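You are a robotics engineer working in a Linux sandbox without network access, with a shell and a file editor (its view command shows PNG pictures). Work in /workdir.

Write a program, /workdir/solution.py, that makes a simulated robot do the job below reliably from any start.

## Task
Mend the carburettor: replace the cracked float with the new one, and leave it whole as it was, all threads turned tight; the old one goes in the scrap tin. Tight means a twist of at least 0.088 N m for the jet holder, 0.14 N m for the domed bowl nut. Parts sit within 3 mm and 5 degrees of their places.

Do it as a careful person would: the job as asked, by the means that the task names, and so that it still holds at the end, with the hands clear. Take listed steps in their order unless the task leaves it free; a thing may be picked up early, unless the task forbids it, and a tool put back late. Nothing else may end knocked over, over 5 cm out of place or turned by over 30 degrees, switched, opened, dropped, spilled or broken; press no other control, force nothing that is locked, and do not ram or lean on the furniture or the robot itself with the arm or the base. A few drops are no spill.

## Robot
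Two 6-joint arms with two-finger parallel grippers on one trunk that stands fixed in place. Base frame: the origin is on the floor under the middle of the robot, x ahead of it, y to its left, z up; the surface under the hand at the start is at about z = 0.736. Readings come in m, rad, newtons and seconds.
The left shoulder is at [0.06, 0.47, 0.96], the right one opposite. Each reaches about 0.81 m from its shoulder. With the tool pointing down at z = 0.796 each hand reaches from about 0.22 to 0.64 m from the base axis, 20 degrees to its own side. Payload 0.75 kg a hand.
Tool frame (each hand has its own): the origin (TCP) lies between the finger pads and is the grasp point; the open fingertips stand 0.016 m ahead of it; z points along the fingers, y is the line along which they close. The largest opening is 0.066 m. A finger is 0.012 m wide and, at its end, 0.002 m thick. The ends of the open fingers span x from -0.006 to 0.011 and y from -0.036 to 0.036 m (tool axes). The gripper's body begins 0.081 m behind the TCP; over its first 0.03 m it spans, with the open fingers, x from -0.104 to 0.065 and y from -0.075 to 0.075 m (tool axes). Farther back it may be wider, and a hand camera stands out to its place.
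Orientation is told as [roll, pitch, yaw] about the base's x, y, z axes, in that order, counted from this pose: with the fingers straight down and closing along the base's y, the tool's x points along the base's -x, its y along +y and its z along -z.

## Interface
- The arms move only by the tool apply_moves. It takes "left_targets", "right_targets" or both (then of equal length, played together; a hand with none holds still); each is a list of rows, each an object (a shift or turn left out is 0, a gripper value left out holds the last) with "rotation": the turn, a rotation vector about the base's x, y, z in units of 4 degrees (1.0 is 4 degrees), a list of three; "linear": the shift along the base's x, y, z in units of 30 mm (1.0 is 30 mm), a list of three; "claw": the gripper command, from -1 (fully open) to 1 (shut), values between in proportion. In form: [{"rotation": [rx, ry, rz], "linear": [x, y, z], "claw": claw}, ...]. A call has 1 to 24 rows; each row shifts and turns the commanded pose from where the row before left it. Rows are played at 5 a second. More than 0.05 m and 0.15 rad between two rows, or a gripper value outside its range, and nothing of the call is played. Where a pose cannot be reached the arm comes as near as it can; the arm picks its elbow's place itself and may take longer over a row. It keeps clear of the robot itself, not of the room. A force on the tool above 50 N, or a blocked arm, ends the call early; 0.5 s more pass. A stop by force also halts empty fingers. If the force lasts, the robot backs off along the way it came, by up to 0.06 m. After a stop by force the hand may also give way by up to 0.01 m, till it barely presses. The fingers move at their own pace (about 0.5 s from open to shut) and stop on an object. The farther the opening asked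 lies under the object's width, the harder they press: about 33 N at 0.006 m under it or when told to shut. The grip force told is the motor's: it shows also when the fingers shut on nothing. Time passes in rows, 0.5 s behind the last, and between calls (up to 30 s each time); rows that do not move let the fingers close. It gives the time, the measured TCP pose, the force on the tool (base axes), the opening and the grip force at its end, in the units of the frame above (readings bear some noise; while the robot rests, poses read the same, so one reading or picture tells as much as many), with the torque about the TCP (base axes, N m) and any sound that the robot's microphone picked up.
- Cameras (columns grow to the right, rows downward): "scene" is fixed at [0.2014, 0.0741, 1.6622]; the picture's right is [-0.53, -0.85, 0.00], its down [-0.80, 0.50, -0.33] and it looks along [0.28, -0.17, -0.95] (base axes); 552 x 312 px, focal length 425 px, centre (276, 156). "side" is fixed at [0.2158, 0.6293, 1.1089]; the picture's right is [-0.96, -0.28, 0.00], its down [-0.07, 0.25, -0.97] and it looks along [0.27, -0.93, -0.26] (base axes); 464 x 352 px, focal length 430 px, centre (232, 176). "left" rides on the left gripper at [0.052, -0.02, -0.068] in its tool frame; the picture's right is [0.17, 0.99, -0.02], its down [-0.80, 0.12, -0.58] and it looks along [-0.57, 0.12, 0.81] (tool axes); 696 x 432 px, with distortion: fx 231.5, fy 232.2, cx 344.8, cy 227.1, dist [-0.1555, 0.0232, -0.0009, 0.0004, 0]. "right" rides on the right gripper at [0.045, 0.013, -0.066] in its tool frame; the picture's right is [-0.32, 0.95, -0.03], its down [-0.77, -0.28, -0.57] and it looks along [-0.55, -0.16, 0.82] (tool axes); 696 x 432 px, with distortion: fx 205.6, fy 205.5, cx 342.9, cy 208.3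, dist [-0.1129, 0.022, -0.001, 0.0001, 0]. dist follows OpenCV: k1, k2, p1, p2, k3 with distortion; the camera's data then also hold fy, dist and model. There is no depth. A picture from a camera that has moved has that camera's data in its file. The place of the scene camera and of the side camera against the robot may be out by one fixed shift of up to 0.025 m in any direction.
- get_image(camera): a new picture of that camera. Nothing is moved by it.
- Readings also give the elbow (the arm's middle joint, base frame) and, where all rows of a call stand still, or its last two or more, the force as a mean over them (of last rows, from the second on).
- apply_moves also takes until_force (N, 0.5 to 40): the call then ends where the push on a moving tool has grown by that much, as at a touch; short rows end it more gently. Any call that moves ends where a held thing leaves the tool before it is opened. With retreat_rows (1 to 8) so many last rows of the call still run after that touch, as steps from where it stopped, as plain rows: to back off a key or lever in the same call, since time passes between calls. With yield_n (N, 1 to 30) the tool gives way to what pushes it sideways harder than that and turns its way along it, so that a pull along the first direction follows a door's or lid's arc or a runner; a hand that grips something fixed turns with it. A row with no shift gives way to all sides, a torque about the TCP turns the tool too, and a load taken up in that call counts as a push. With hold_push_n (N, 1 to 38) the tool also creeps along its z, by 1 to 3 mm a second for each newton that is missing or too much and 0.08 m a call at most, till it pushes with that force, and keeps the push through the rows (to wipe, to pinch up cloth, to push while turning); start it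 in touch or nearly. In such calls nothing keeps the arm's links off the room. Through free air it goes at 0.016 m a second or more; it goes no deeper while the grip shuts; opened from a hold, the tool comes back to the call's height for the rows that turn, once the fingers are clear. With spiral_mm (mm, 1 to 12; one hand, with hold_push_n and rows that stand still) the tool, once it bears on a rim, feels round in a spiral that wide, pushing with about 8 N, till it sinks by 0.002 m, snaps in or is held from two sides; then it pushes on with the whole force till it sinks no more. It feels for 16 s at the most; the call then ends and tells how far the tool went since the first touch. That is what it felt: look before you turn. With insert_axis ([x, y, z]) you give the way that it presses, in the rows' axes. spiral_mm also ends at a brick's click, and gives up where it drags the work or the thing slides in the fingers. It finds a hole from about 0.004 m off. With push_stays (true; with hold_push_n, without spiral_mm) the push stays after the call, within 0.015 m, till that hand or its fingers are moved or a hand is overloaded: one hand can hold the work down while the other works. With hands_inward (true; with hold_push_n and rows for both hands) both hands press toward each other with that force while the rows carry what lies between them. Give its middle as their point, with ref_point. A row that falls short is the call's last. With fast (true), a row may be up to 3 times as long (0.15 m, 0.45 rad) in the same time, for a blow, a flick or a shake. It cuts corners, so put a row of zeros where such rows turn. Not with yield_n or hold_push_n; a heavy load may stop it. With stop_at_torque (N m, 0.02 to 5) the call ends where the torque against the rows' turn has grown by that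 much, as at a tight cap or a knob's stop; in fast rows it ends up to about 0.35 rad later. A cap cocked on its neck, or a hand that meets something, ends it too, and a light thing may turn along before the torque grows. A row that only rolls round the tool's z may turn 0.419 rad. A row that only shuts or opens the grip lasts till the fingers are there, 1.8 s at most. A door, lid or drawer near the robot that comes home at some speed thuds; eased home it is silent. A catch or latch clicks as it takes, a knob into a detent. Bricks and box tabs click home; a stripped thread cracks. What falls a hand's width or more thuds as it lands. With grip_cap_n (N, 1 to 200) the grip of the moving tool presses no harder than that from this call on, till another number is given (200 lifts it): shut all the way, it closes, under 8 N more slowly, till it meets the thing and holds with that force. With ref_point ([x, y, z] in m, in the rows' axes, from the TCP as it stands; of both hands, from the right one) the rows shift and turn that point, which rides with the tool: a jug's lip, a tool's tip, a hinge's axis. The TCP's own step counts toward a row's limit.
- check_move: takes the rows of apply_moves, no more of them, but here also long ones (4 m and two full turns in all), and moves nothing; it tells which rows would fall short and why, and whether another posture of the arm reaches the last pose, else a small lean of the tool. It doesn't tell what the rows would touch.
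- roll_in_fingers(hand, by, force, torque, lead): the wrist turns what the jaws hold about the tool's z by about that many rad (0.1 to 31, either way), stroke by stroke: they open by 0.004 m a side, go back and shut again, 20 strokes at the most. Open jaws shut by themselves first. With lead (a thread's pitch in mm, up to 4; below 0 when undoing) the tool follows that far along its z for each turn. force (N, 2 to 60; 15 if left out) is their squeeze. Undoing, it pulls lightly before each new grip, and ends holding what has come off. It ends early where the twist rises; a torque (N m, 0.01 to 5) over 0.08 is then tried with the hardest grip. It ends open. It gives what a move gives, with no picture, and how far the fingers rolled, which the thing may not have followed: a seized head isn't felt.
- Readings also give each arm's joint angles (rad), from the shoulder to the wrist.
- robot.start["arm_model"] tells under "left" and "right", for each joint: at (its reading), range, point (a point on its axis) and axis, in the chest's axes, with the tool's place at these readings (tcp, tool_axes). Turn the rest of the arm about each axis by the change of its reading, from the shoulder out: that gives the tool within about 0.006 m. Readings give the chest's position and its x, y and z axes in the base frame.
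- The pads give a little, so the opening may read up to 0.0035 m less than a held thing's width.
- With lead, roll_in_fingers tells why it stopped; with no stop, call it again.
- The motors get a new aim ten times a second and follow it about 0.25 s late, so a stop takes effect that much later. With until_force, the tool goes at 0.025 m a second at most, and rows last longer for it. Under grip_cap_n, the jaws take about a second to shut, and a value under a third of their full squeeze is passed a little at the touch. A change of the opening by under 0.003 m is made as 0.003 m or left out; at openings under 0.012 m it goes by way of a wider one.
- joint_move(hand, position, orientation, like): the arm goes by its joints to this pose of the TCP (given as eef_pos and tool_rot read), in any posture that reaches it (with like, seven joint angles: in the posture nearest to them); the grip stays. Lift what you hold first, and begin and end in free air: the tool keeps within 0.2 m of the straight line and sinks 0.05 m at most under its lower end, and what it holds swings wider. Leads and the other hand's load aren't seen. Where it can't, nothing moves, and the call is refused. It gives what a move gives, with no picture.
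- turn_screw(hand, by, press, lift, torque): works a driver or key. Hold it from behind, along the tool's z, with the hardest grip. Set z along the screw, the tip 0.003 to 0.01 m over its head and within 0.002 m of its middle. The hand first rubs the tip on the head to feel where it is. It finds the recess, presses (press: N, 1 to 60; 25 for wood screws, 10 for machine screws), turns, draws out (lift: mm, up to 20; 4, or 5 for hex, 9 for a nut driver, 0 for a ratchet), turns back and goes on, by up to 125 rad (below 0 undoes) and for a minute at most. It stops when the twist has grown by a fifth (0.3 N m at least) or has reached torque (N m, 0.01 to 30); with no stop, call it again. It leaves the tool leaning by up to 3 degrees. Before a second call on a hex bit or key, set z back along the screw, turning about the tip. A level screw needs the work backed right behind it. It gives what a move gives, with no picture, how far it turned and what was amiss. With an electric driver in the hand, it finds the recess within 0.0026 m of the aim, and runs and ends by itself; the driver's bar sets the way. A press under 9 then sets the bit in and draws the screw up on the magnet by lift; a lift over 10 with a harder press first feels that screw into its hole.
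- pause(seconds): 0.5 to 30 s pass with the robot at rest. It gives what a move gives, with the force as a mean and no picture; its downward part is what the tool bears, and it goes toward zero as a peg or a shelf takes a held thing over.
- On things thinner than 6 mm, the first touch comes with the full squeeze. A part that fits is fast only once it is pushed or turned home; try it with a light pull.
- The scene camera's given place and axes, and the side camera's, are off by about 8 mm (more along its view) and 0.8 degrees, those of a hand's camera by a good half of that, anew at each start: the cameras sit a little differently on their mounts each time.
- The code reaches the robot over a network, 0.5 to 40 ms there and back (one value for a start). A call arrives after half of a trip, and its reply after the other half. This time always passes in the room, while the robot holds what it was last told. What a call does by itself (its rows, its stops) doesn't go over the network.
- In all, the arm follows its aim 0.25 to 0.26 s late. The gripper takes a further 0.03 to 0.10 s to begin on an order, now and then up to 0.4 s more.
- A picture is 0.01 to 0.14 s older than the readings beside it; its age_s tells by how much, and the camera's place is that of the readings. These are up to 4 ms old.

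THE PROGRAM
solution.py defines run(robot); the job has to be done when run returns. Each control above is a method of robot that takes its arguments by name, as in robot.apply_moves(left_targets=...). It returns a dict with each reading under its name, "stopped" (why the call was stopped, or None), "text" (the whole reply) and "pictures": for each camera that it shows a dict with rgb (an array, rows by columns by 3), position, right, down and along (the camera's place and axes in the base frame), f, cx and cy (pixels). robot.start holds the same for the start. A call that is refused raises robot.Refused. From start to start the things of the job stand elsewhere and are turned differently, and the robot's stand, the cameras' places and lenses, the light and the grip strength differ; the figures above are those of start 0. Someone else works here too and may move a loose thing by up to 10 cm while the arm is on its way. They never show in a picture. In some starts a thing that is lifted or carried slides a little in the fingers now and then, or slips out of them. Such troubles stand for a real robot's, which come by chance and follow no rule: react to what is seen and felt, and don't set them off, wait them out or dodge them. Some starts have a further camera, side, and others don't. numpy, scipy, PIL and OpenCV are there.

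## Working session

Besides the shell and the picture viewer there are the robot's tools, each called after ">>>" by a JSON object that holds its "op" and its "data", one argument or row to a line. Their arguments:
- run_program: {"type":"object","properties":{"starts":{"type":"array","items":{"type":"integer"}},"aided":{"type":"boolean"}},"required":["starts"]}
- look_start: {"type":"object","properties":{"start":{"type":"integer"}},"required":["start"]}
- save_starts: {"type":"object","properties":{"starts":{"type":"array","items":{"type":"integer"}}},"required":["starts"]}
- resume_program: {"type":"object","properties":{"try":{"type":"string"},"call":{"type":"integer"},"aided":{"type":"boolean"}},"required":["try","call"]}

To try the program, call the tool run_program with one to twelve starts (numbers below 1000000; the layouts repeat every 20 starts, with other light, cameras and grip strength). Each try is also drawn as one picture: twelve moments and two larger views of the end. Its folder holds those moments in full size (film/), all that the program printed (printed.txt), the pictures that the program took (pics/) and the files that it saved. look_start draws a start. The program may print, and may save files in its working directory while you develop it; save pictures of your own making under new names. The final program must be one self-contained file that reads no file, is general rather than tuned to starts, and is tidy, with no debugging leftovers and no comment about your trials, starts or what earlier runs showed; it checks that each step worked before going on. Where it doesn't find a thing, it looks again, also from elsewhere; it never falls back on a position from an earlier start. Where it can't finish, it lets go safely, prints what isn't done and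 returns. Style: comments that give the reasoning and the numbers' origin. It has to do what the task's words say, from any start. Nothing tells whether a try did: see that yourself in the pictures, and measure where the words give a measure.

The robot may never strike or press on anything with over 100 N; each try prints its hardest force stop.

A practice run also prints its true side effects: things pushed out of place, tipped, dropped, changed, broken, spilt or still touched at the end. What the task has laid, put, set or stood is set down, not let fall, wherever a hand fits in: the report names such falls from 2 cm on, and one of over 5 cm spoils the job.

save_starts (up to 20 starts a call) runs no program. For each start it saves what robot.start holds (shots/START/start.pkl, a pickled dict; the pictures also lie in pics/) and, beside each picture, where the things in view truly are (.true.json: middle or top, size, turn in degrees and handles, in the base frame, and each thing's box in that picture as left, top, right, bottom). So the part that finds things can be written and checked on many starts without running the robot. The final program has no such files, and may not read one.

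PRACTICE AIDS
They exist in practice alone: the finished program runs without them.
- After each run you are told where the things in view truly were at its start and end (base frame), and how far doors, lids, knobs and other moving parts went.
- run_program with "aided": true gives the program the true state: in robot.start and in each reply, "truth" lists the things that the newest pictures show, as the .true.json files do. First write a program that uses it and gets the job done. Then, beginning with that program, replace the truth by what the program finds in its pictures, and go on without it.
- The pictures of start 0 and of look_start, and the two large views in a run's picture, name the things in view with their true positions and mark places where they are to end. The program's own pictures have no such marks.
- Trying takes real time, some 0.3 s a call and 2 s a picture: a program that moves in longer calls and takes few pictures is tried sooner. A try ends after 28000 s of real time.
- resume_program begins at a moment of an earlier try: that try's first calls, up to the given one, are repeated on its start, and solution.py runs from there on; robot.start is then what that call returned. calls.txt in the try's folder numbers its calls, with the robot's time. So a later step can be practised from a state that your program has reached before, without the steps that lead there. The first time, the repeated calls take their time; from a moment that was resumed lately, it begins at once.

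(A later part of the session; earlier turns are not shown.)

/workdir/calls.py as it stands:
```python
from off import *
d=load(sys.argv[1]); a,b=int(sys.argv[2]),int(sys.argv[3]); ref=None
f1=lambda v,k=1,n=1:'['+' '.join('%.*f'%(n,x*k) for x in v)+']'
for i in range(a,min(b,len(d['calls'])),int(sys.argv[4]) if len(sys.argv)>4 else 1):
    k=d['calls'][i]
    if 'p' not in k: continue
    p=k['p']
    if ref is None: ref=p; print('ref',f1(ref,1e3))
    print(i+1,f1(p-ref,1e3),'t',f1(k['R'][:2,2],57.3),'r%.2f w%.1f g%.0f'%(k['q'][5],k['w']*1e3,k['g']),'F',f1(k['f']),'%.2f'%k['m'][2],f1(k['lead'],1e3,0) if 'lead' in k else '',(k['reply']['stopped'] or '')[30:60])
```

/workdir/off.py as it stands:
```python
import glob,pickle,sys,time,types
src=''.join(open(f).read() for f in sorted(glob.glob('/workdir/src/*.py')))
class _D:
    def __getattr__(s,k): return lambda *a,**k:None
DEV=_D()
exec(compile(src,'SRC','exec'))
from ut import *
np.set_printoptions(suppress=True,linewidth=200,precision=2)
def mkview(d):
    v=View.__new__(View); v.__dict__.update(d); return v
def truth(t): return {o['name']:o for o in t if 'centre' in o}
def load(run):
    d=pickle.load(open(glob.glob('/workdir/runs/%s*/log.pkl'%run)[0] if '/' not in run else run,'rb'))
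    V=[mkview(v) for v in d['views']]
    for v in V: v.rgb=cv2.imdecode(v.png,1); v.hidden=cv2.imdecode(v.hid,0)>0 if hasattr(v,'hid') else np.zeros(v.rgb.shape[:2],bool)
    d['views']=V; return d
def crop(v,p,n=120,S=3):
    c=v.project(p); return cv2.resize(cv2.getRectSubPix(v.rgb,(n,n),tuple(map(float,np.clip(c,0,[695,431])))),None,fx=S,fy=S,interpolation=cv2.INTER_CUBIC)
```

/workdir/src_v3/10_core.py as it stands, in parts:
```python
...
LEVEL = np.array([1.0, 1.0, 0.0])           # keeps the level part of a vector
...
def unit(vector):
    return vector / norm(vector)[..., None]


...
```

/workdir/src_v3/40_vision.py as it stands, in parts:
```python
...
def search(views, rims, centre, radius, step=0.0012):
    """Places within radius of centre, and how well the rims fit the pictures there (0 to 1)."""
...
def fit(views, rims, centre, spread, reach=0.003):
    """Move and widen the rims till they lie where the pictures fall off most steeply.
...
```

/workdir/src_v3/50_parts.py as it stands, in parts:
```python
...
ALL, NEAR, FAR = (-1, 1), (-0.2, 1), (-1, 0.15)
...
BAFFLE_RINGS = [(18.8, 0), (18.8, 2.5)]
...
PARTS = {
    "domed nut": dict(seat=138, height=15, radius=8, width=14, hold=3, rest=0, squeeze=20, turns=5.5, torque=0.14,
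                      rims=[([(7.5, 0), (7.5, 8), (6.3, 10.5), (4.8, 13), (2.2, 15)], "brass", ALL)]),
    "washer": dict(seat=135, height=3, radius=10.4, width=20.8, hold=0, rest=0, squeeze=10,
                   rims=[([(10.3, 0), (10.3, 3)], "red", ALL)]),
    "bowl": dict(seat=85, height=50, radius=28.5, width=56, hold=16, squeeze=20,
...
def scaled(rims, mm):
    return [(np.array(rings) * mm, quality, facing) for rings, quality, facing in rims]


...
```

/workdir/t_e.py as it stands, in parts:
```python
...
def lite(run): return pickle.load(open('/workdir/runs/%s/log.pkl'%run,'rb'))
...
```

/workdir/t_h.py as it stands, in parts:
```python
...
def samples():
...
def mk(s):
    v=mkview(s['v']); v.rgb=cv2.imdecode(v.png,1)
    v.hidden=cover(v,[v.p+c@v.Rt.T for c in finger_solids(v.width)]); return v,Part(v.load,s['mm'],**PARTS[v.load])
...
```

View /workdir/pics/a.png

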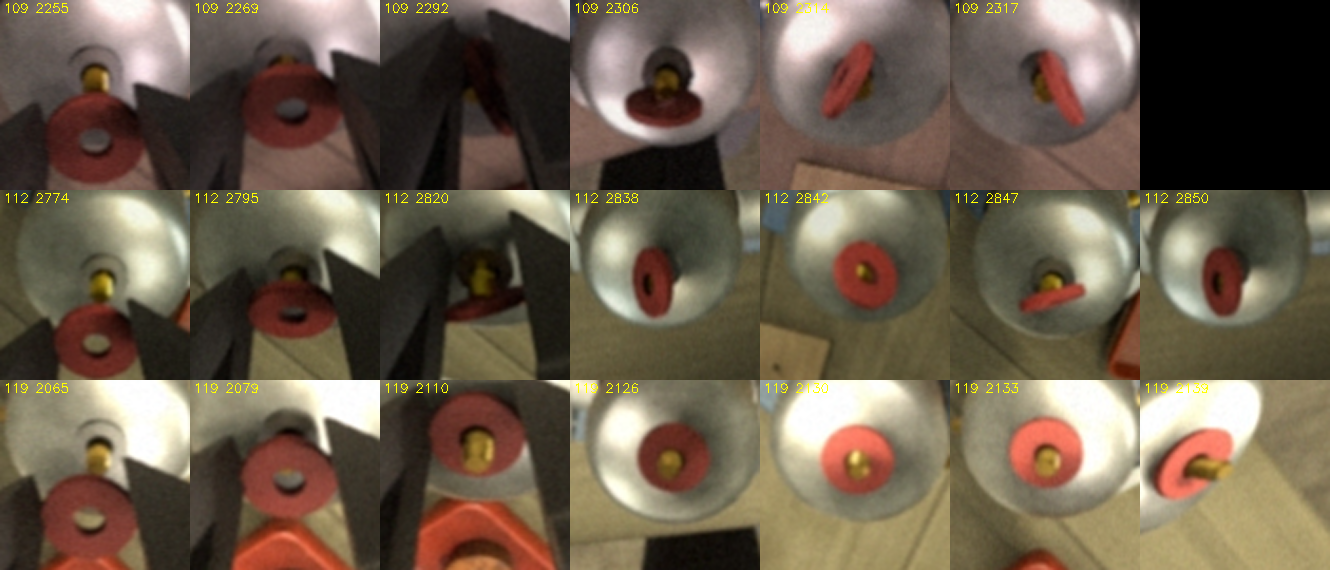

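```bash
cd /workdir && sed -n '/CP 6/,/CP 7/p' runs/024_start101/notes.txt | cut -c1-130; sed -n '/== put jet/,/MISHAP/p' runs/024_start106/notes.txt | head -20| cut -c1-130; sed -n '/== put domed/,/MISHAP/p' runs/024_start100/notes.txt | head -22 | cut -c1-130; python3 calls.py 024_start119 2150 2176 1 | cut -c1-120; python3 - <<'E'
from t_e import *
d=lite('024_start113')
for k in d['calls'][1178:1192]:
    if 'q' in k: print(k['q'],k['lag'],k['p']*1e3)
print(d['data']['start']['arm_model']['left']['range'])
E
```

```text
1181 CP 6
1202 body [-0.15  0.   -2.72] 0.9462 1
1202 route right 0 0.26
1202 == pick new float
1209 seen [-0.95 -2.03  0.  ] 0.9 1
1214 seen [ 1.18 -1.32 -8.03] 0.7612 0.7359
1244 pre-grip [0.0 -0.5 -0.4] w60.0 F2 
1245 gripped [0.1 -0.5 -0.4] w44.8 F0 
1246      T ttor body [435, -51, 806] y-96 t0 float [373, -168, 749] y-100 t0 ked float [469, 115, 745] y-87 t0
1252 == put new float
1258      T ttor body [435, -51, 806] y-96 t0 float [434, -53, 912] y59 t1 ked float [469, 115, 745] y-87 t0
1310 contact [0.2 0.2 -4.6] w44.1 F13 
1311      T ttor body [435, -51, 806] y-96 t0 float [434, -51, 833] y60 t1 ked float [469, 115, 745] y-87 t0
1311 MISHAP the new float did not go over the stud [433.28 -54.05 819.39]
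1312      T ttor body [435, -51, 806] y-96 t0 float [434, -51, 833] y60 t1 ked float [469, 115, 745] y-87 t0
1352 drawn True [-0.1 0.2 3.1] w44.1 F0 
1353      T ttor body [435, -51, 806] y-96 t0 float [434, -51, 908] y61 t1 ked float [469, 115, 745] y-87 t0
1353 == set new float
1360      T ttor body [435, -51, 806] y-96 t0 float [405, -426, 772] y19 t1 ked float [469, 115, 745] y-87 t0
1380 down [0.3 0.5 -9.2] w43.7 F11 
1383 released [0.0 0.4 0.1] w59.7 F-1 
1394      T ttor body [435, -51, 806] y-96 t0 float [404, -427, 741] y20 t0 ked float [469, 115, 745] y-87 t0
1398 seen [-3.03  0.5   9.11] 1 0.8933
1411 body [-0.07 -0.13 -2.74] 0.9362 0.9938
1411 route right 0 0
1411 == pick new float
1417 seen [ 0.48 -0.26  0.  ] 1 0.8976
1423 seen [-1.01  0.52 -0.  ] 0.9916 0.5985
1444 pre-grip [-0.6 -1.0 -0.8] w60.8 F-0 
1445 gripped [-0.8 -0.5 -0.8] w43.7 F1 
1446      T ttor body [435, -51, 806] y-96 t0 float [404, -426, 741] y20 t0 ked float [469, 115, 745] y-87 t0
1452 == put new float
1461      T ttor body [435, -51, 806] y-96 t0 float [436, -49, 898] y63 t7 ked float [469, 115, 745] y-87 t0
1506 contact [1.7 1.4 0.2] w43.7 F11 
1507      T ttor body [435, -51, 806] y-96 t0 float [436, -50, 830] y64 t0 ked float [469, 115, 745] y-87 t0
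1510 released [0.0 0.0 0.0] w59.7 F-0 
1547 inspect 0 0.8021
1547 CP 7
2270 == put jet holder
2276      T ttor body [327, -81, 814] y-106 t0 et holder [327, -81, 908] y-126 t0
2306 contact [0.5 -0.2 -1.4] w15.8 F14 
2307      T ttor body [327, -82, 814] y-106 t0 et holder [327, -82, 865] y-126 t0
2325 done up 0.8706 0.07 [-3.0 -3.7 3.2] w15.8 F0 
2337 regrip [0.6 -1.8 1.6] w15.6 F-0 
2362 done up 1.698 0.08 [-1.1 -1.7 7.2] w15.6 F1 
2380 regrip [0.7 -1.6 -0.1] w15.8 F-1 
2395 done up 2.526 0.08 [-1.6 -3.3 4.5] w15.8 F-0 
2413 regrip [1.2 -1.9 0.0] w16.0 F1 
2426 snug after 2.615 [-0.01  0.06  0.04  0.07] 0.09 0.01
2444 regrip [1.1 -0.4 -0.8] w16.0 F1 
2514 twists [ 0.    0.02 -0.01 -0.01 -0.01  0.01  0.01  0.   -0.    0.   -0.02 -0.02  0.01 -0.01  0.01  0.01  0.01 -0.01]
2514 tight [0.7 -1.6 2.2] w15.8 F11 
2518      T ttor body [326, -81, 814] y-107 t0 et holder [326, -81, 862] y-19 t0
2518 MISHAP the jet holder does not get tight [323.36 -82.85 864.9 ]
2691 == put jet holder
2694      T ttor body [326, -81, 814] y-107 t0 et holder [326, -81, 905] y-6 t0
2726 contact [0.1 -0.2 -0.9] w15.8 F15 
2727      T ttor body [326, -81, 814] y-107 t0 et holder [326, -81, 865] y-6 t0
2505 == put domed nut
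2511      T ttor body [415, -61, 809] y-110 t0  bowl nut [414, -58, 905] y48 t1
2525 contact [-0.4 0.2 1.7] w13.3 F12 
2526      T ttor body [415, -61, 809] y-110 t0  bowl nut [415, -61, 888] y48 t0
2565 MISHAP the domed nut did not go over the stud [405.81 -59.26 884.76]
2697 == put domed nut
2704      T ttor body [419, -64, 809] y-111 t0  bowl nut [418, -64, 903] y48 t0
2716 contact [1.0 -0.4 1.4] w13.3 F10 
2717      T ttor body [420, -64, 809] y-111 t0  bowl nut [419, -64, 888] y48 t0
2737 done up 0.875 0.08 [-0.6 -2.5 5.8] w13.3 F1 
2747 regrip [0.2 0.8 0.9] w13.3 F2 
2762 done up 1.703 0.08 [-1.2 -0.7 7.3] w13.3 F0 
2772 regrip [0.2 -0.5 -0.1] w13.3 F2 
2786 done up 2.53 0.06 [-1.1 -0.6 5.9] w13.3 F1 
2801 regrip [0.3 -0.8 0.1] w13.3 F3 
2816 done up 3.377 0.08 [-0.9 -1.0 5.2] w13.3 F6 
2837 regrip [-0.6 -1.6 0.1] w13.3 F-2 
2858 done up 4.21 0.07 [-2.5 -2.2 4.5] w13.3 F0 
2888 regrip [0.7 -0.9 -0.3] w13.3 F2 
2927 done up 5.035 0.09 [-0.4 0.1 3.3] w13.3 F2 
2937 regrip [1.0 -0.2 0.6] w13.3 F-1 
2976 done up 5.877 0.06 [-0.0 0.2 3.0] w13.3 F2 
ref [439.7 -228.9 777.2]
2151 [0.0 0.0 0.0] t [0.0 -0.1] r0.00 w27.7 g0 F [0.5 0.2 1.5] 0.00 [1 1 3] 
2152 [-0.4 0.4 -0.3] t [-0.1 0.1] r-0.00 w27.7 g0 F [1.1 0.4 2.2] 0.01 [2 0 2] 
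2153 [0.3 0.9 -2.2] t [0.1 0.2] r-0.00 w27.7 g0 F [0.7 1.5 2.0] -0.01 [1 -0 2] 
2154 [0.6 1.0 -2.8] t [0.2 0.2] r0.00 w27.7 g0 F [1.6 1.1 1.4] 0.02 [1 -1 2] 
2155 [0.4 0.8 -3.8] t [0.2 0.2] r0.00 w27.7 g0 F [1.0 0.8 1.5] 0.00 [1 -1 1] 
2156 [0.3 0.5 -6.6] t [0.1 0.1] r-0.00 w27.7 g0 F [-0.4 0.0 1.6] -0.06 [2 -1 2] 
2157 [0.5 0.5 -6.8] t [0.1 0.1] r-0.00 w27.7 g0 F [1.3 0.7 1.8] -0.04 [1 -1 1] 
2158 [0.5 -0.3 -8.8] t [0.0 0.0] r-0.01 w27.7 g0 F [-0.8 -0.4 1.1] -0.06 [1 -1 2] 
2159 [-0.3 -1.2 -11.3] t [-0.3 -0.0] r-0.01 w27.7 g0 F [-0.2 0.2 1.0] -0.01 [2 1 3] 
2160 [0.5 -0.6 -11.6] t [-0.1 -0.0] r-0.00 w27.7 g0 F [-0.2 0.0 1.6] -0.01 [2 1 2] 
2161 [0.3 -0.8 -13.4] t [-0.1 0.0] r-0.00 w27.7 g0 F [-0.1 -1.0 2.7] -0.01 [2 1 3] 
2162 [0.6 -0.6 -14.0] t [-0.1 0.0] r-0.00 w27.7 g0 F [0.2 -0.5 1.2] -0.02 [2 1 2] 
2163 [0.9 -0.2 -16.1] t [0.1 0.1] r-0.00 w27.7 g0 F [-0.1 -0.7 2.1] -0.04 [1 1 3] 
2164 [0.6 -0.6 -17.5] t [0.0 0.1] r-0.00 w27.7 g0 F [-1.8 -1.5 1.6] 0.00 [2 2 3] 
2165 [1.0 -0.4 -17.6] t [0.1 0.1] r-0.00 w27.7 g0 F [-0.6 -0.7 2.3] -0.06 [1 2 1] 
2166 [1.7 0.6 -18.9] t [0.3 0.3] r-0.00 w27.7 g0 F [1.5 0.7 2.1] -0.05 [0 1 1] 
2167 [1.7 0.6 -18.9] t [0.3 0.3] r-0.00 w27.7 g0 F [1.1 0.4 2.1] -0.07 [-0 1 0] 
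2168 [1.3 0.5 -19.7] t [0.3 0.3] r-0.00 w27.7 g0 F [0.3 1.6 2.0] 0.00 [-1 1 1] 
2169 [0.8 0.4 -21.9] t [0.3 0.3] r-0.00 w27.7 g0 F [1.1 1.2 2.2] -0.03 [-1 1 1] 
2170 [-0.4 -0.0 -24.1] t [0.2 0.2] r-0.00 w27.7 g0 F [0.7 -0.3 2.1] -0.01 [0 1 2] 
2171 [-0.4 -0.0 -24.8] t [0.2 0.2] r-0.00 w27.7 g0 F [0.6 0.0 0.2] -0.02 [1 1 2] 
2172 [-1.4 -0.6 -27.1] t [0.1 -0.2] r0.00 w27.7 g0 F [-1.1 -0.1 2.7] -0.01 [2 2 3] 
2173 [-1.4 -0.6 -27.1] t [0.1 -0.2] r0.00 w27.6 g0 F [-3.3 -1.3 5.7] -0.03 [3 2 2] 
2174 [-1.4 -0.6 -27.1] t [0.1 -0.2] r0.00 w27.6 g0 F [-3.7 -2.6 5.9] 0.01 [4 3 2] 
2175 [-1.4 -0.6 -27.2] t [0.1 -0.2] r0.00 w27.5 g0 F [2.6 1.3 2.1] -0.01 [5 3 11] 
[-0.83  0.03  2.08  0.07  0.42 -0.1 ] [-0.   -0.   -0.01  0.   -0.   -0.01] [387.65 147.37 919.58]
[-0.83  0.04  2.08  0.07  0.42 -0.11] [-0.   -0.02 -0.01  0.   -0.    0.  ] [387.86 146.96 919.88]
[-0.83  0.04  2.08  0.07  0.42 -0.11] [-0.   -0.02 -0.01  0.   -0.    0.  ] [387.86 146.96 919.88]
[-0.8   0.37  1.61  0.03  0.55 -0.05] [ 0.   -0.   -0.02  0.    0.01 -0.  ] [471.55  72.53 916.59]
[-0.8   0.37  1.61  0.03  0.55 -0.05] [ 0.   -0.   -0.02  0.    0.01 -0.  ] [472.64  71.67 917.6 ]
[-0.8   0.63  1.7   0.15  0.2  -0.18] [-0.   -0.01  0.   -0.03 -0.    0.04] [475.69  71.72 777.83]
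[-0.8   0.63  1.7   0.14  0.2  -0.17] [-0.   -0.01  0.01 -0.02 -0.01  0.03] [475.07  71.13 777.73]
[-0.81  0.63  1.71  0.16  0.2  -0.19] [ 0.   -0.01  0.   -0.05 -0.01  0.05] [473.24  71.04 776.72]
[-0.81  0.63  1.71  0.11  0.21 -0.13] [ 0.   -0.03 -0.    0.   -0.01 -0.01] [471.66  70.59 776.03]
[-0.81  0.63  1.71  0.13  0.2  -0.16] [ 0.   -0.   -0.   -0.02 -0.    0.02] [472.43  70.39 776.94]
[-0.81  0.63  1.71  0.13  0.2  -0.15] [ 0.   -0.    0.   -0.02 -0.01  0.01] [472.73  70.72 776.03]
[-0.81  0.63  1.71  0.13  0.19 -0.16] [ 0.   -0.    0.   -0.02 -0.01  0.02] [472.57  70.42 774.35]
[[-3.05433, 3.05433], [-1.81514, 1.22173], [0.0, 0.0], [0.03491, 3.10669], [-3.05433, 3.05433], [-1.8326, 2.19911], [-3.05433, 3.05433]]
```

```bash
cd /workdir && cat > t_h2.py <<'E'
from t_h import *
S=samples(); np.set_printoptions(precision=1)
ENDS=(0.5,1);BACK=(-1,-0.5)
NUT=PARTS['domed nut']['rims'][0][0]
R={'new float':[PARTS['new float']['rims']],
 'baffle':[[(BAFFLE_RINGS,"dark",NEAR)],[(BAFFLE_RINGS,"dark",(0.7,1))]],
 'jet holder':[[([(8.8,9.3)],"dark",ALL)],[([(4.6,9.3)],"dark",ALL)],[([(4.6,9.3)],"any",ALL),([(8.8,9.3)],"any",ALL)]],
 'bowl':[PARTS['bowl']['rims'][1:]],
 'washer':[PARTS['washer']['rims'],[(PARTS['washer']['rims'][0][0],'red',NEAR)]],
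 'domed nut':[[(NUT,'any',ALL)],[(NUT,'brass',ENDS)],[(NUT,'not red',ENDS)]]}
for name in R:
    rows=[];lab=[]
    for s in [s for s in S if s['e'] is not None and s['v']['load']==name]:
        v,p=mk(s); x=unit(v.Rt[:,0]*LEVEL); r=[s['e']@x*1e3]
        for rims in R[name]:
            rims=scaled(rims,s['mm']); pl,sc=search([v],rims,v.pt,0.006,0.0006); sc=sc-(np.abs((pl-v.pt)@v.Rt[:,1])>.001)
            c,sh=fit([v],rims,pl[sc.argmax()],[.002,.002,1e-5,.0002],0.0012); r+=[(c-v.pt)@x*1e3,sc.max(),(c-v.pt)@v.Rt[:,1]*1e3]
        rows.append(r); lab.append(s['run'][9:])
    rows=np.array(rows); print(name); print(' run ',' '.join('%4s'%l for l in lab)); print(' true',' '.join('%4.1f'%x for x in rows[:,0]))
    for k in range(1,rows.shape[1],3):
        e=rows[:,0]-rows[:,k]; print(' rest',' '.join('%4.1f'%x for x in e),'| %.2f +- %.2f score %.2f %.2f y %.2f+-%.2f'%(e.mean(),e.std(),rows[:,k+1].min(),np.median(rows[:,k+1]),rows[:,k+2].mean(),rows[:,k+2].std()))
E
python3 t_h2.py
for n in "new float" baffle "jet holder" bowl washer "domed nut"; do echo -n "## $n: "; for f in runs/024*/notes.txt runs/021*/notes.txt; do awk -v n="== put $n" '/==/{on=index($0,n)>0} on&&/inspect/{printf "%s%.2f ",($3>0?"^":""),$4}' $f; done; echo; done
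```

```text
new float
 run   114   35    8  100  101  101  102  104  106  107  109  110  112  112  112  117  119
 true -1.5 -0.8 -2.3 -1.8  1.5 -2.6 -3.8 -3.1 -2.5  0.4 -2.2 -1.3 -3.3 -2.4 -2.7 -0.5 -2.7
 rest -2.8 -1.5 -1.7 -2.2  2.9 -3.4 -4.5 -4.0 -3.6 -0.4 -2.6 -2.2 -4.1 -3.8 -3.5 -1.1 -3.7 | -2.49 +- 1.76 score 0.39 0.63 y 1.34+-0.70
baffle
 run   114  114   35    8  100  100  101  102  104  106  106  106  106  106  107  109  109  110  112  117  119
 true -4.4 -0.4 -2.6 -1.2 -2.5 -2.5 -3.3 -7.5 -3.3 -4.4 -2.1 -2.5 -3.4 -1.3 -1.1 -1.8 -4.7 -2.2 -3.2  0.0 -2.0
 rest -0.7  1.0 -0.5 -0.5  0.5  1.0 -1.3 -0.8  0.0  0.3  0.8 -0.0 -0.7 -0.9 -0.3  0.6  0.0 -0.6 -0.3  0.2  0.8 | -0.06 +- 0.66 score 0.34 0.62 y 0.61+-0.33
 rest -0.7  1.0 -0.5 -0.4  0.5  1.0 -1.3 -0.8  0.0  0.3  0.8 -0.0 -0.7 -0.8 -0.3  0.6  0.0 -0.7 -0.3  0.2  0.8 | -0.06 +- 0.65 score 0.54 0.94 y 0.62+-0.39
jet holder
 run   114   35    8  100  101  104  106  106  107  109  110  112  117  119
 true -0.1 -1.5 -0.4 -1.2 -2.9  0.2 -1.4  1.0  0.4 -1.6 -0.8 -1.4 -0.9 -1.4
 rest -0.9 -6.8 -3.7 -3.8 -6.7 -3.5 -5.9 -4.6 -0.7 -4.8 -3.8 -5.4 -1.2 -3.8 | -3.97 +- 1.89 score 0.17 0.26 y 1.16+-1.29
 rest  2.9 -1.9 -5.2  0.0 -2.5 -0.6 -8.4 -0.2  3.3 -0.7 -0.0 -0.7  2.1 -7.0 | -1.35 +- 3.34 score 0.12 0.39 y 0.73+-0.75
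 rest -5.6 -1.8 -2.0 -0.1 -2.6 -5.3 -6.2 -4.4 -0.3 -0.9 -4.6 -1.7 -5.4 -4.2 | -3.21 +- 2.03 score 0.34 0.62 y 0.70+-1.11
bowl
 run   114   35    8  100  104  106  107  109  110  112  119
 true -1.7 -1.4 -1.8 -0.4 -1.6 -1.8 -1.3 -2.1 -2.0 -2.2 -3.0
 rest -1.0 -3.1 -1.9 -0.4 -0.6 -3.3  0.4 -3.6 -2.5 -3.3 -3.8 | -2.12 +- 1.40 score 0.77 0.99 y 0.83+-0.67
washer
 run   114   35    8  100  104  106  107  109  110  112  119
 true -0.4 -1.0 -0.5  0.3 -0.7 -1.8  0.3 -1.9 -0.6 -1.8 -2.2
 rest -0.9 -1.6 -1.1  0.5 -0.0 -1.0 -0.7 -0.1 -0.1 -0.9 -0.0 | -0.54 +- 0.59 score 0.37 0.56 y 0.53+-0.57
 rest -0.4 -1.0 -0.9  0.7  0.0 -0.9 -0.3  0.3 -0.1 -0.6 -0.0 | -0.28 +- 0.52 score 0.61 0.66 y 0.49+-0.42
domed nut
 run   114   35    8  100  100  104  106  107  110  119
 true  0.8 -0.5 -0.5  0.1  0.4  0.5  0.6 -0.7 -0.4 -0.3
 rest  0.4 -0.0 -7.0  0.5  0.9  1.1 -5.1 -1.1 -0.4 -4.2 | -1.51 +- 2.74 score 0.21 0.41 y 0.24+-0.45
 rest  0.2 -4.9  0.3  0.7  5.5  1.6  1.1 -5.9 -0.4  0.6 | -0.12 +- 3.08 score 0.38 0.57 y 0.32+-0.67
 rest  0.4 -0.2 -0.4  0.1 -4.2  0.7  0.7 -7.0 -0.7  0.3 | -1.02 +- 2.40 score 0.22 0.48 y 0.55+-1.05
## new float: 0.92 0.80 0.88 0.90 0.89 0.89 0.90 0.99 0.78 0.81 0.78 0.89 0.83 0.90 
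## baffle: 0.78 0.84 0.59 0.90 0.75 0.79 0.88 0.72 0.74 0.85 0.67 0.87 0.81 0.74 
## jet holder: 0.89 0.41 0.94 0.95 0.94 0.95 0.95 0.93 0.95 ^0.09 0.89 0.88 0.88 0.95 
## bowl: 0.88 0.84 0.80 0.85 0.71 0.73 0.64 0.69 0.85 0.87 0.83 
## washer: 0.99 1.00 0.99 1.00 0.36 1.00 0.60 1.00 1.00 1.00 1.00 
## domed nut: 0.77 0.78 0.89 0.73 1.00 0.98 0.95 0.95 0.83 
```

```bash
cd /workdir && cat > t_z.py <<'E'
from t_e import *
vec=lambda l:np.array([float(x) for x in re.search(r'\[(.*?)\]',l).group(1).split()])
for run in sorted(glob.glob('runs/024*'))+['runs/021_start%d'%s for s in(8,35,114)]:
    L=open(run+'/notes.txt').read().splitlines(); cp=-1; Z={}; down={}; tag=''
    for l in L:
        if ' CP ' in l: cp=int(l.split()[-1])
        if ' == ' in l: tag=l.split('== ')[1]
        if ' touch ' in l: t=vec(l)[2]
        if ' main ' in l: s=float(l.split('scale')[1].split()[0])
        if l[5:9]=='body': Z.setdefault(cp,[]).append(vec(l)[2])
        if ' down ' in l: down.setdefault(tag,vec(l)[2])
    dt=np.mean([down['set '+k] for k in('domed nut','bowl','jet holder','baffle')])
    d=lite(run[5:]); T=truth(d['data']['start']['truth']); size=T['float bowl']['size']
    g=np.mean(sum([Z.get(k,[]) for k in(3,4,6,7,8,9)],[]))
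    print(run[14:],'table %.1f'%dt,'| cam-touch: washer %.1f nut %.1f stud %.1f %.1f gasket %.1f'%(-(t*.89+dt*.11),Z[0][0],Z[1][0],Z[2][0],g-dt*.445),'| scale %.3f true %.3f'%(s+(t-dt)/153.3,size[2]/.05),size)
E
python3 t_z.py
```

```text
100 table -1.8 | cam-touch: washer -0.4 nut 0.4 stud -0.6 -1.6 gasket 0.8 | scale 1.008 true 1.000 [0.057, 0.057, 0.05]
101 table -1.6 | cam-touch: washer -2.9 nut -1.6 stud -3.3 -4.1 gasket -2.1 | scale 1.014 true 1.000 [0.058, 0.058, 0.05]
102 table -7.0 | cam-touch: washer 1.7 nut 2.5 stud 0.5 0.2 gasket 2.6 | scale 0.983 true 0.980 [0.056, 0.056, 0.049]
104 table -0.4 | cam-touch: washer 0.7 nut 1.1 stud -0.3 -0.8 gasket -0.4 | scale 0.966 true 0.980 [0.056, 0.056, 0.049]
106 table -1.1 | cam-touch: washer -1.2 nut -0.1 stud -1.3 -2.3 gasket -0.7 | scale 0.974 true 0.960 [0.056, 0.056, 0.048]
107 table -0.5 | cam-touch: washer 0.3 nut -3.0 stud -0.3 -1.1 gasket 0.1 | scale 0.954 true 0.940 [0.054, 0.054, 0.047]
109 table -2.4 | cam-touch: washer -1.1 nut 0.2 stud -1.6 -2.6 gasket 0.1 | scale 0.978 true 0.960 [0.056, 0.056, 0.048]
110 table -0.2 | cam-touch: washer -0.1 nut 0.2 stud -1.1 -2.0 gasket -1.2 | scale 0.949 true 0.960 [0.055, 0.055, 0.048]
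112 table -1.6 | cam-touch: washer -2.0 nut -0.9 stud -2.4 -4.4 gasket -2.8 | scale 0.998 true 1.000 [0.057, 0.057, 0.05]
113 table -2.2 | cam-touch: washer 0.6 nut 1.4 stud 0.1 -0.5 gasket 1.5 | scale 0.998 true 0.980 [0.057, 0.057, 0.049]
117 table -0.4 | cam-touch: washer -0.5 nut 0.7 stud -0.2 -0.7 gasket 0.0 | scale 0.945 true 0.940 [0.054, 0.054, 0.047]
119 table -2.0 | cam-touch: washer 0.3 nut 1.0 stud -0.6 -1.6 gasket 0.1 | scale 0.956 true 0.940 [0.055, 0.055, 0.047]
8 table 0.3 | cam-touch: washer -0.6 nut 0.1 stud -0.2 -1.5 gasket -0.5 | scale 0.979 true 0.980 [0.056, 0.056, 0.049]
35 table -1.1 | cam-touch: washer -0.2 nut 0.2 stud -1.4 -2.0 gasket 1.1 | scale 0.977 true 0.960 [0.055, 0.055, 0.048]
114 table 0.3 | cam-touch: washer 0.3 nut 1.0 stud 0.3 -0.7 gasket 0.5 | scale 0.987 true 0.980 [0.057, 0.057, 0.049]
```

```bash
cd /workdir && cat > t_t.py <<'E'
from t_e import *
for run in sorted(glob.glob('runs/%s*'%sys.argv[1])):
    L=open(run+'/notes.txt').read().splitlines(); d=lite(run[5:]); a=0
    for l in L:
        if ' regrip ' in l: a=int(l.split()[0])
        if ' twists ' in l:
            b=int(l.split()[0]); C=d['calls'][a:b]; n=len(l.split('[')[1].split(']')[0].split())-1; M=np.array([k['m'][2] for k in C[-4*n:]]).reshape(n,4)
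            print(run[14:],C[0]['tag'][4:7],'g%.0f'%C[-1]['g'],'peak',(M[:,0]*100).round().astype(int),'decay',(M[-3:].mean(0)*100).round().astype(int),'moved',(C[-1]['p']-C[-4*n]['p'])*1e3)
E
python3 t_t.py 024 | cut -c1-190
```

```text
100 jet g33 peak [12 11 23 26 25] decay [25 24 20 19] moved [-0.69 -0.54 -0.5 ]
100 dom g33 peak [10 10 15 15 18 21 26 29 27 31 35 35 34 30 31 35 36] decay [34 25 23 17] moved [-2.68 -2.72 -0.75]
101 jet g33 peak [28 28 35] decay [30 24 18 17] moved [-0.11  0.   -0.  ]
104 jet g33 peak [20 20 29 27 22 31] decay [27 23 22 17] moved [-0.71 -1.05 -0.15]
104 dom g33 peak [19 20 26 25 32 34 35 36 38 35 33 34] decay [34 28 25 21] moved [-0.28 -1.16 -0.36]
106 jet g33 peak [ 0  3  0  3 -3 -1  1  1  3  2 -1 -1  1  5  3  4  6] decay [ 4  3 -1  1] moved [-0.45 -1.2  -0.3 ]
106 jet g33 peak [21 24 24 33 33] decay [30 25 22 17] moved [-0.   -0.17 -0.11]
106 dom g33 peak [16 15 15 19 25 22 26 30 31 30 33 39 34 38 41 40] decay [40 31 26 22] moved [-0.42 -2.22 -0.37]
107 jet g33 peak [19 20 22 26 30 32] decay [29 24 21 18] moved [-0.2   0.02  0.01]
107 dom g33 peak [14 19 20 28 31 31 36 36 36 38] decay [37 30 26 18] moved [-0.23  0.06 -0.12]
109 jet g33 peak [15 18 22 25 28 29 36] decay [31 25 20 20] moved [-0.11 -0.45 -0.  ]
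110 jet g32 peak [28 32 35 38] decay [35 27 21 17] moved [ 0.03 -0.11 -0.01]
110 dom g33 peak [18 24 25 25 26 31 35 33 36] decay [35 29 24 20] moved [ 0.21 -0.1   0.1 ]
112 jet g32 peak [25 31] decay [28 24 21 18] moved [-0.12 -0.09 -0.1 ]
119 jet g33 peak [25 30 32 35] decay [32 26 20 19] moved [ 0.02  0.04 -0.08]
119 dom g33 peak [22 16 24 26 30 32 38 34 37] decay [36 30 25 21] moved [ 0.12 -0.62  0.11]
```

```bash
cd /workdir && cat ed.py build.py resume.py dev_tail.py x_washer.py
```

```text
def sub(f,a,b,n=1):
    s=open('/workdir/src/'+f).read(); assert s.count(a)==n,(a,s.count(a)); open('/workdir/src/'+f,'w').write(s.replace(a,b))
def between(f,a,b,new):
    s=open('/workdir/src/'+f).read(); assert s.count(a)==1,a; i=s.index(a); j=s.index(b,i+1) if b else len(s); open('/workdir/src/'+f,'w').write(s[:i]+new+s[j:])
import sys,glob,re
mode=sys.argv[1]
files=sorted(glob.glob('/workdir/src/*.py'))
s=''.join(open(f).read()+'\n' for f in files)
if mode=='final':
    s=''.join(l for l in s.splitlines(True) if not l.rstrip().endswith('#dev'))
    s=re.sub(r'\n{4,}','\n\n\n',s).rstrip()+'\n'; assert 'DEV' not in s
else:
    for f in sys.argv[2:]:
        if f.endswith('.py'): s+='\n'+open(f).read(); continue
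        import pickle,base64,numpy as np
        run,key=(f.split(':')+['state'])[:2]
        d=pickle.load(open(glob.glob('/workdir/runs/%s*/log.pkl'%run)[0],'rb'))['data']; S=dict(d[key]); st=dict(d.get('start0',d['start']))
        st['pictures']={k:{**p,'rgb':np.zeros((2,2,3),np.uint8)} for k,p in st['pictures'].items()}; S['start']=st
        s+='\nSTATE=%r\n'%base64.b64encode(pickle.dumps(S))
    s=open('/workdir/dev_head.py').read()+s+open('/workdir/dev_tail.py').read()
compile(s,'s','exec'); open('/workdir/solution.py','w').write(s); print(len(s.splitlines()),'lines')
def restore(robot):
    S=_pk.loads(_b64.b64decode(STATE)); robot.start={**S['start'],**robot.start,'pictures':S['start']['pictures']}
    job=Job(robot); job.__dict__.update(S['job']); r=robot.pause(seconds=.5)
    job.parts={}
    for k,d in S['parts'].items():
        p=job.parts[k]=Part(k,job.mm,**PARTS[k]); p.__dict__.update({x:y for x,y in d.items() if x in('place','on','home')})
    for a,(d,o) in zip(job.arms,S['arms']): a.__dict__.update(d); a.kin.move(o); a.take(r)
    job.main,job.working=job.arms[S['main']],job.arms[S['working']]
    DEV.keep('start0',S['start']); return job,S['n']
def run(robot):
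    job,n0=restore(robot)
    for n,step in enumerate(STEPS):
        if n0<=n<globals().get('UPTO',99): DEV.checkpoint(job,n); job.move(*step)
    job.withdraw(); DEV.note('DONE')

_run=run
def run(robot):
    try: _run(_Robot(robot))
    except Exception: DEV.note(_tb.format_exc()); print(_tb.format_exc().splitlines()[-1])
    finally: DEV.dump()
STEPS=[("domed nut","table")]+[("washer","table"),("washer","stud")]*3
```

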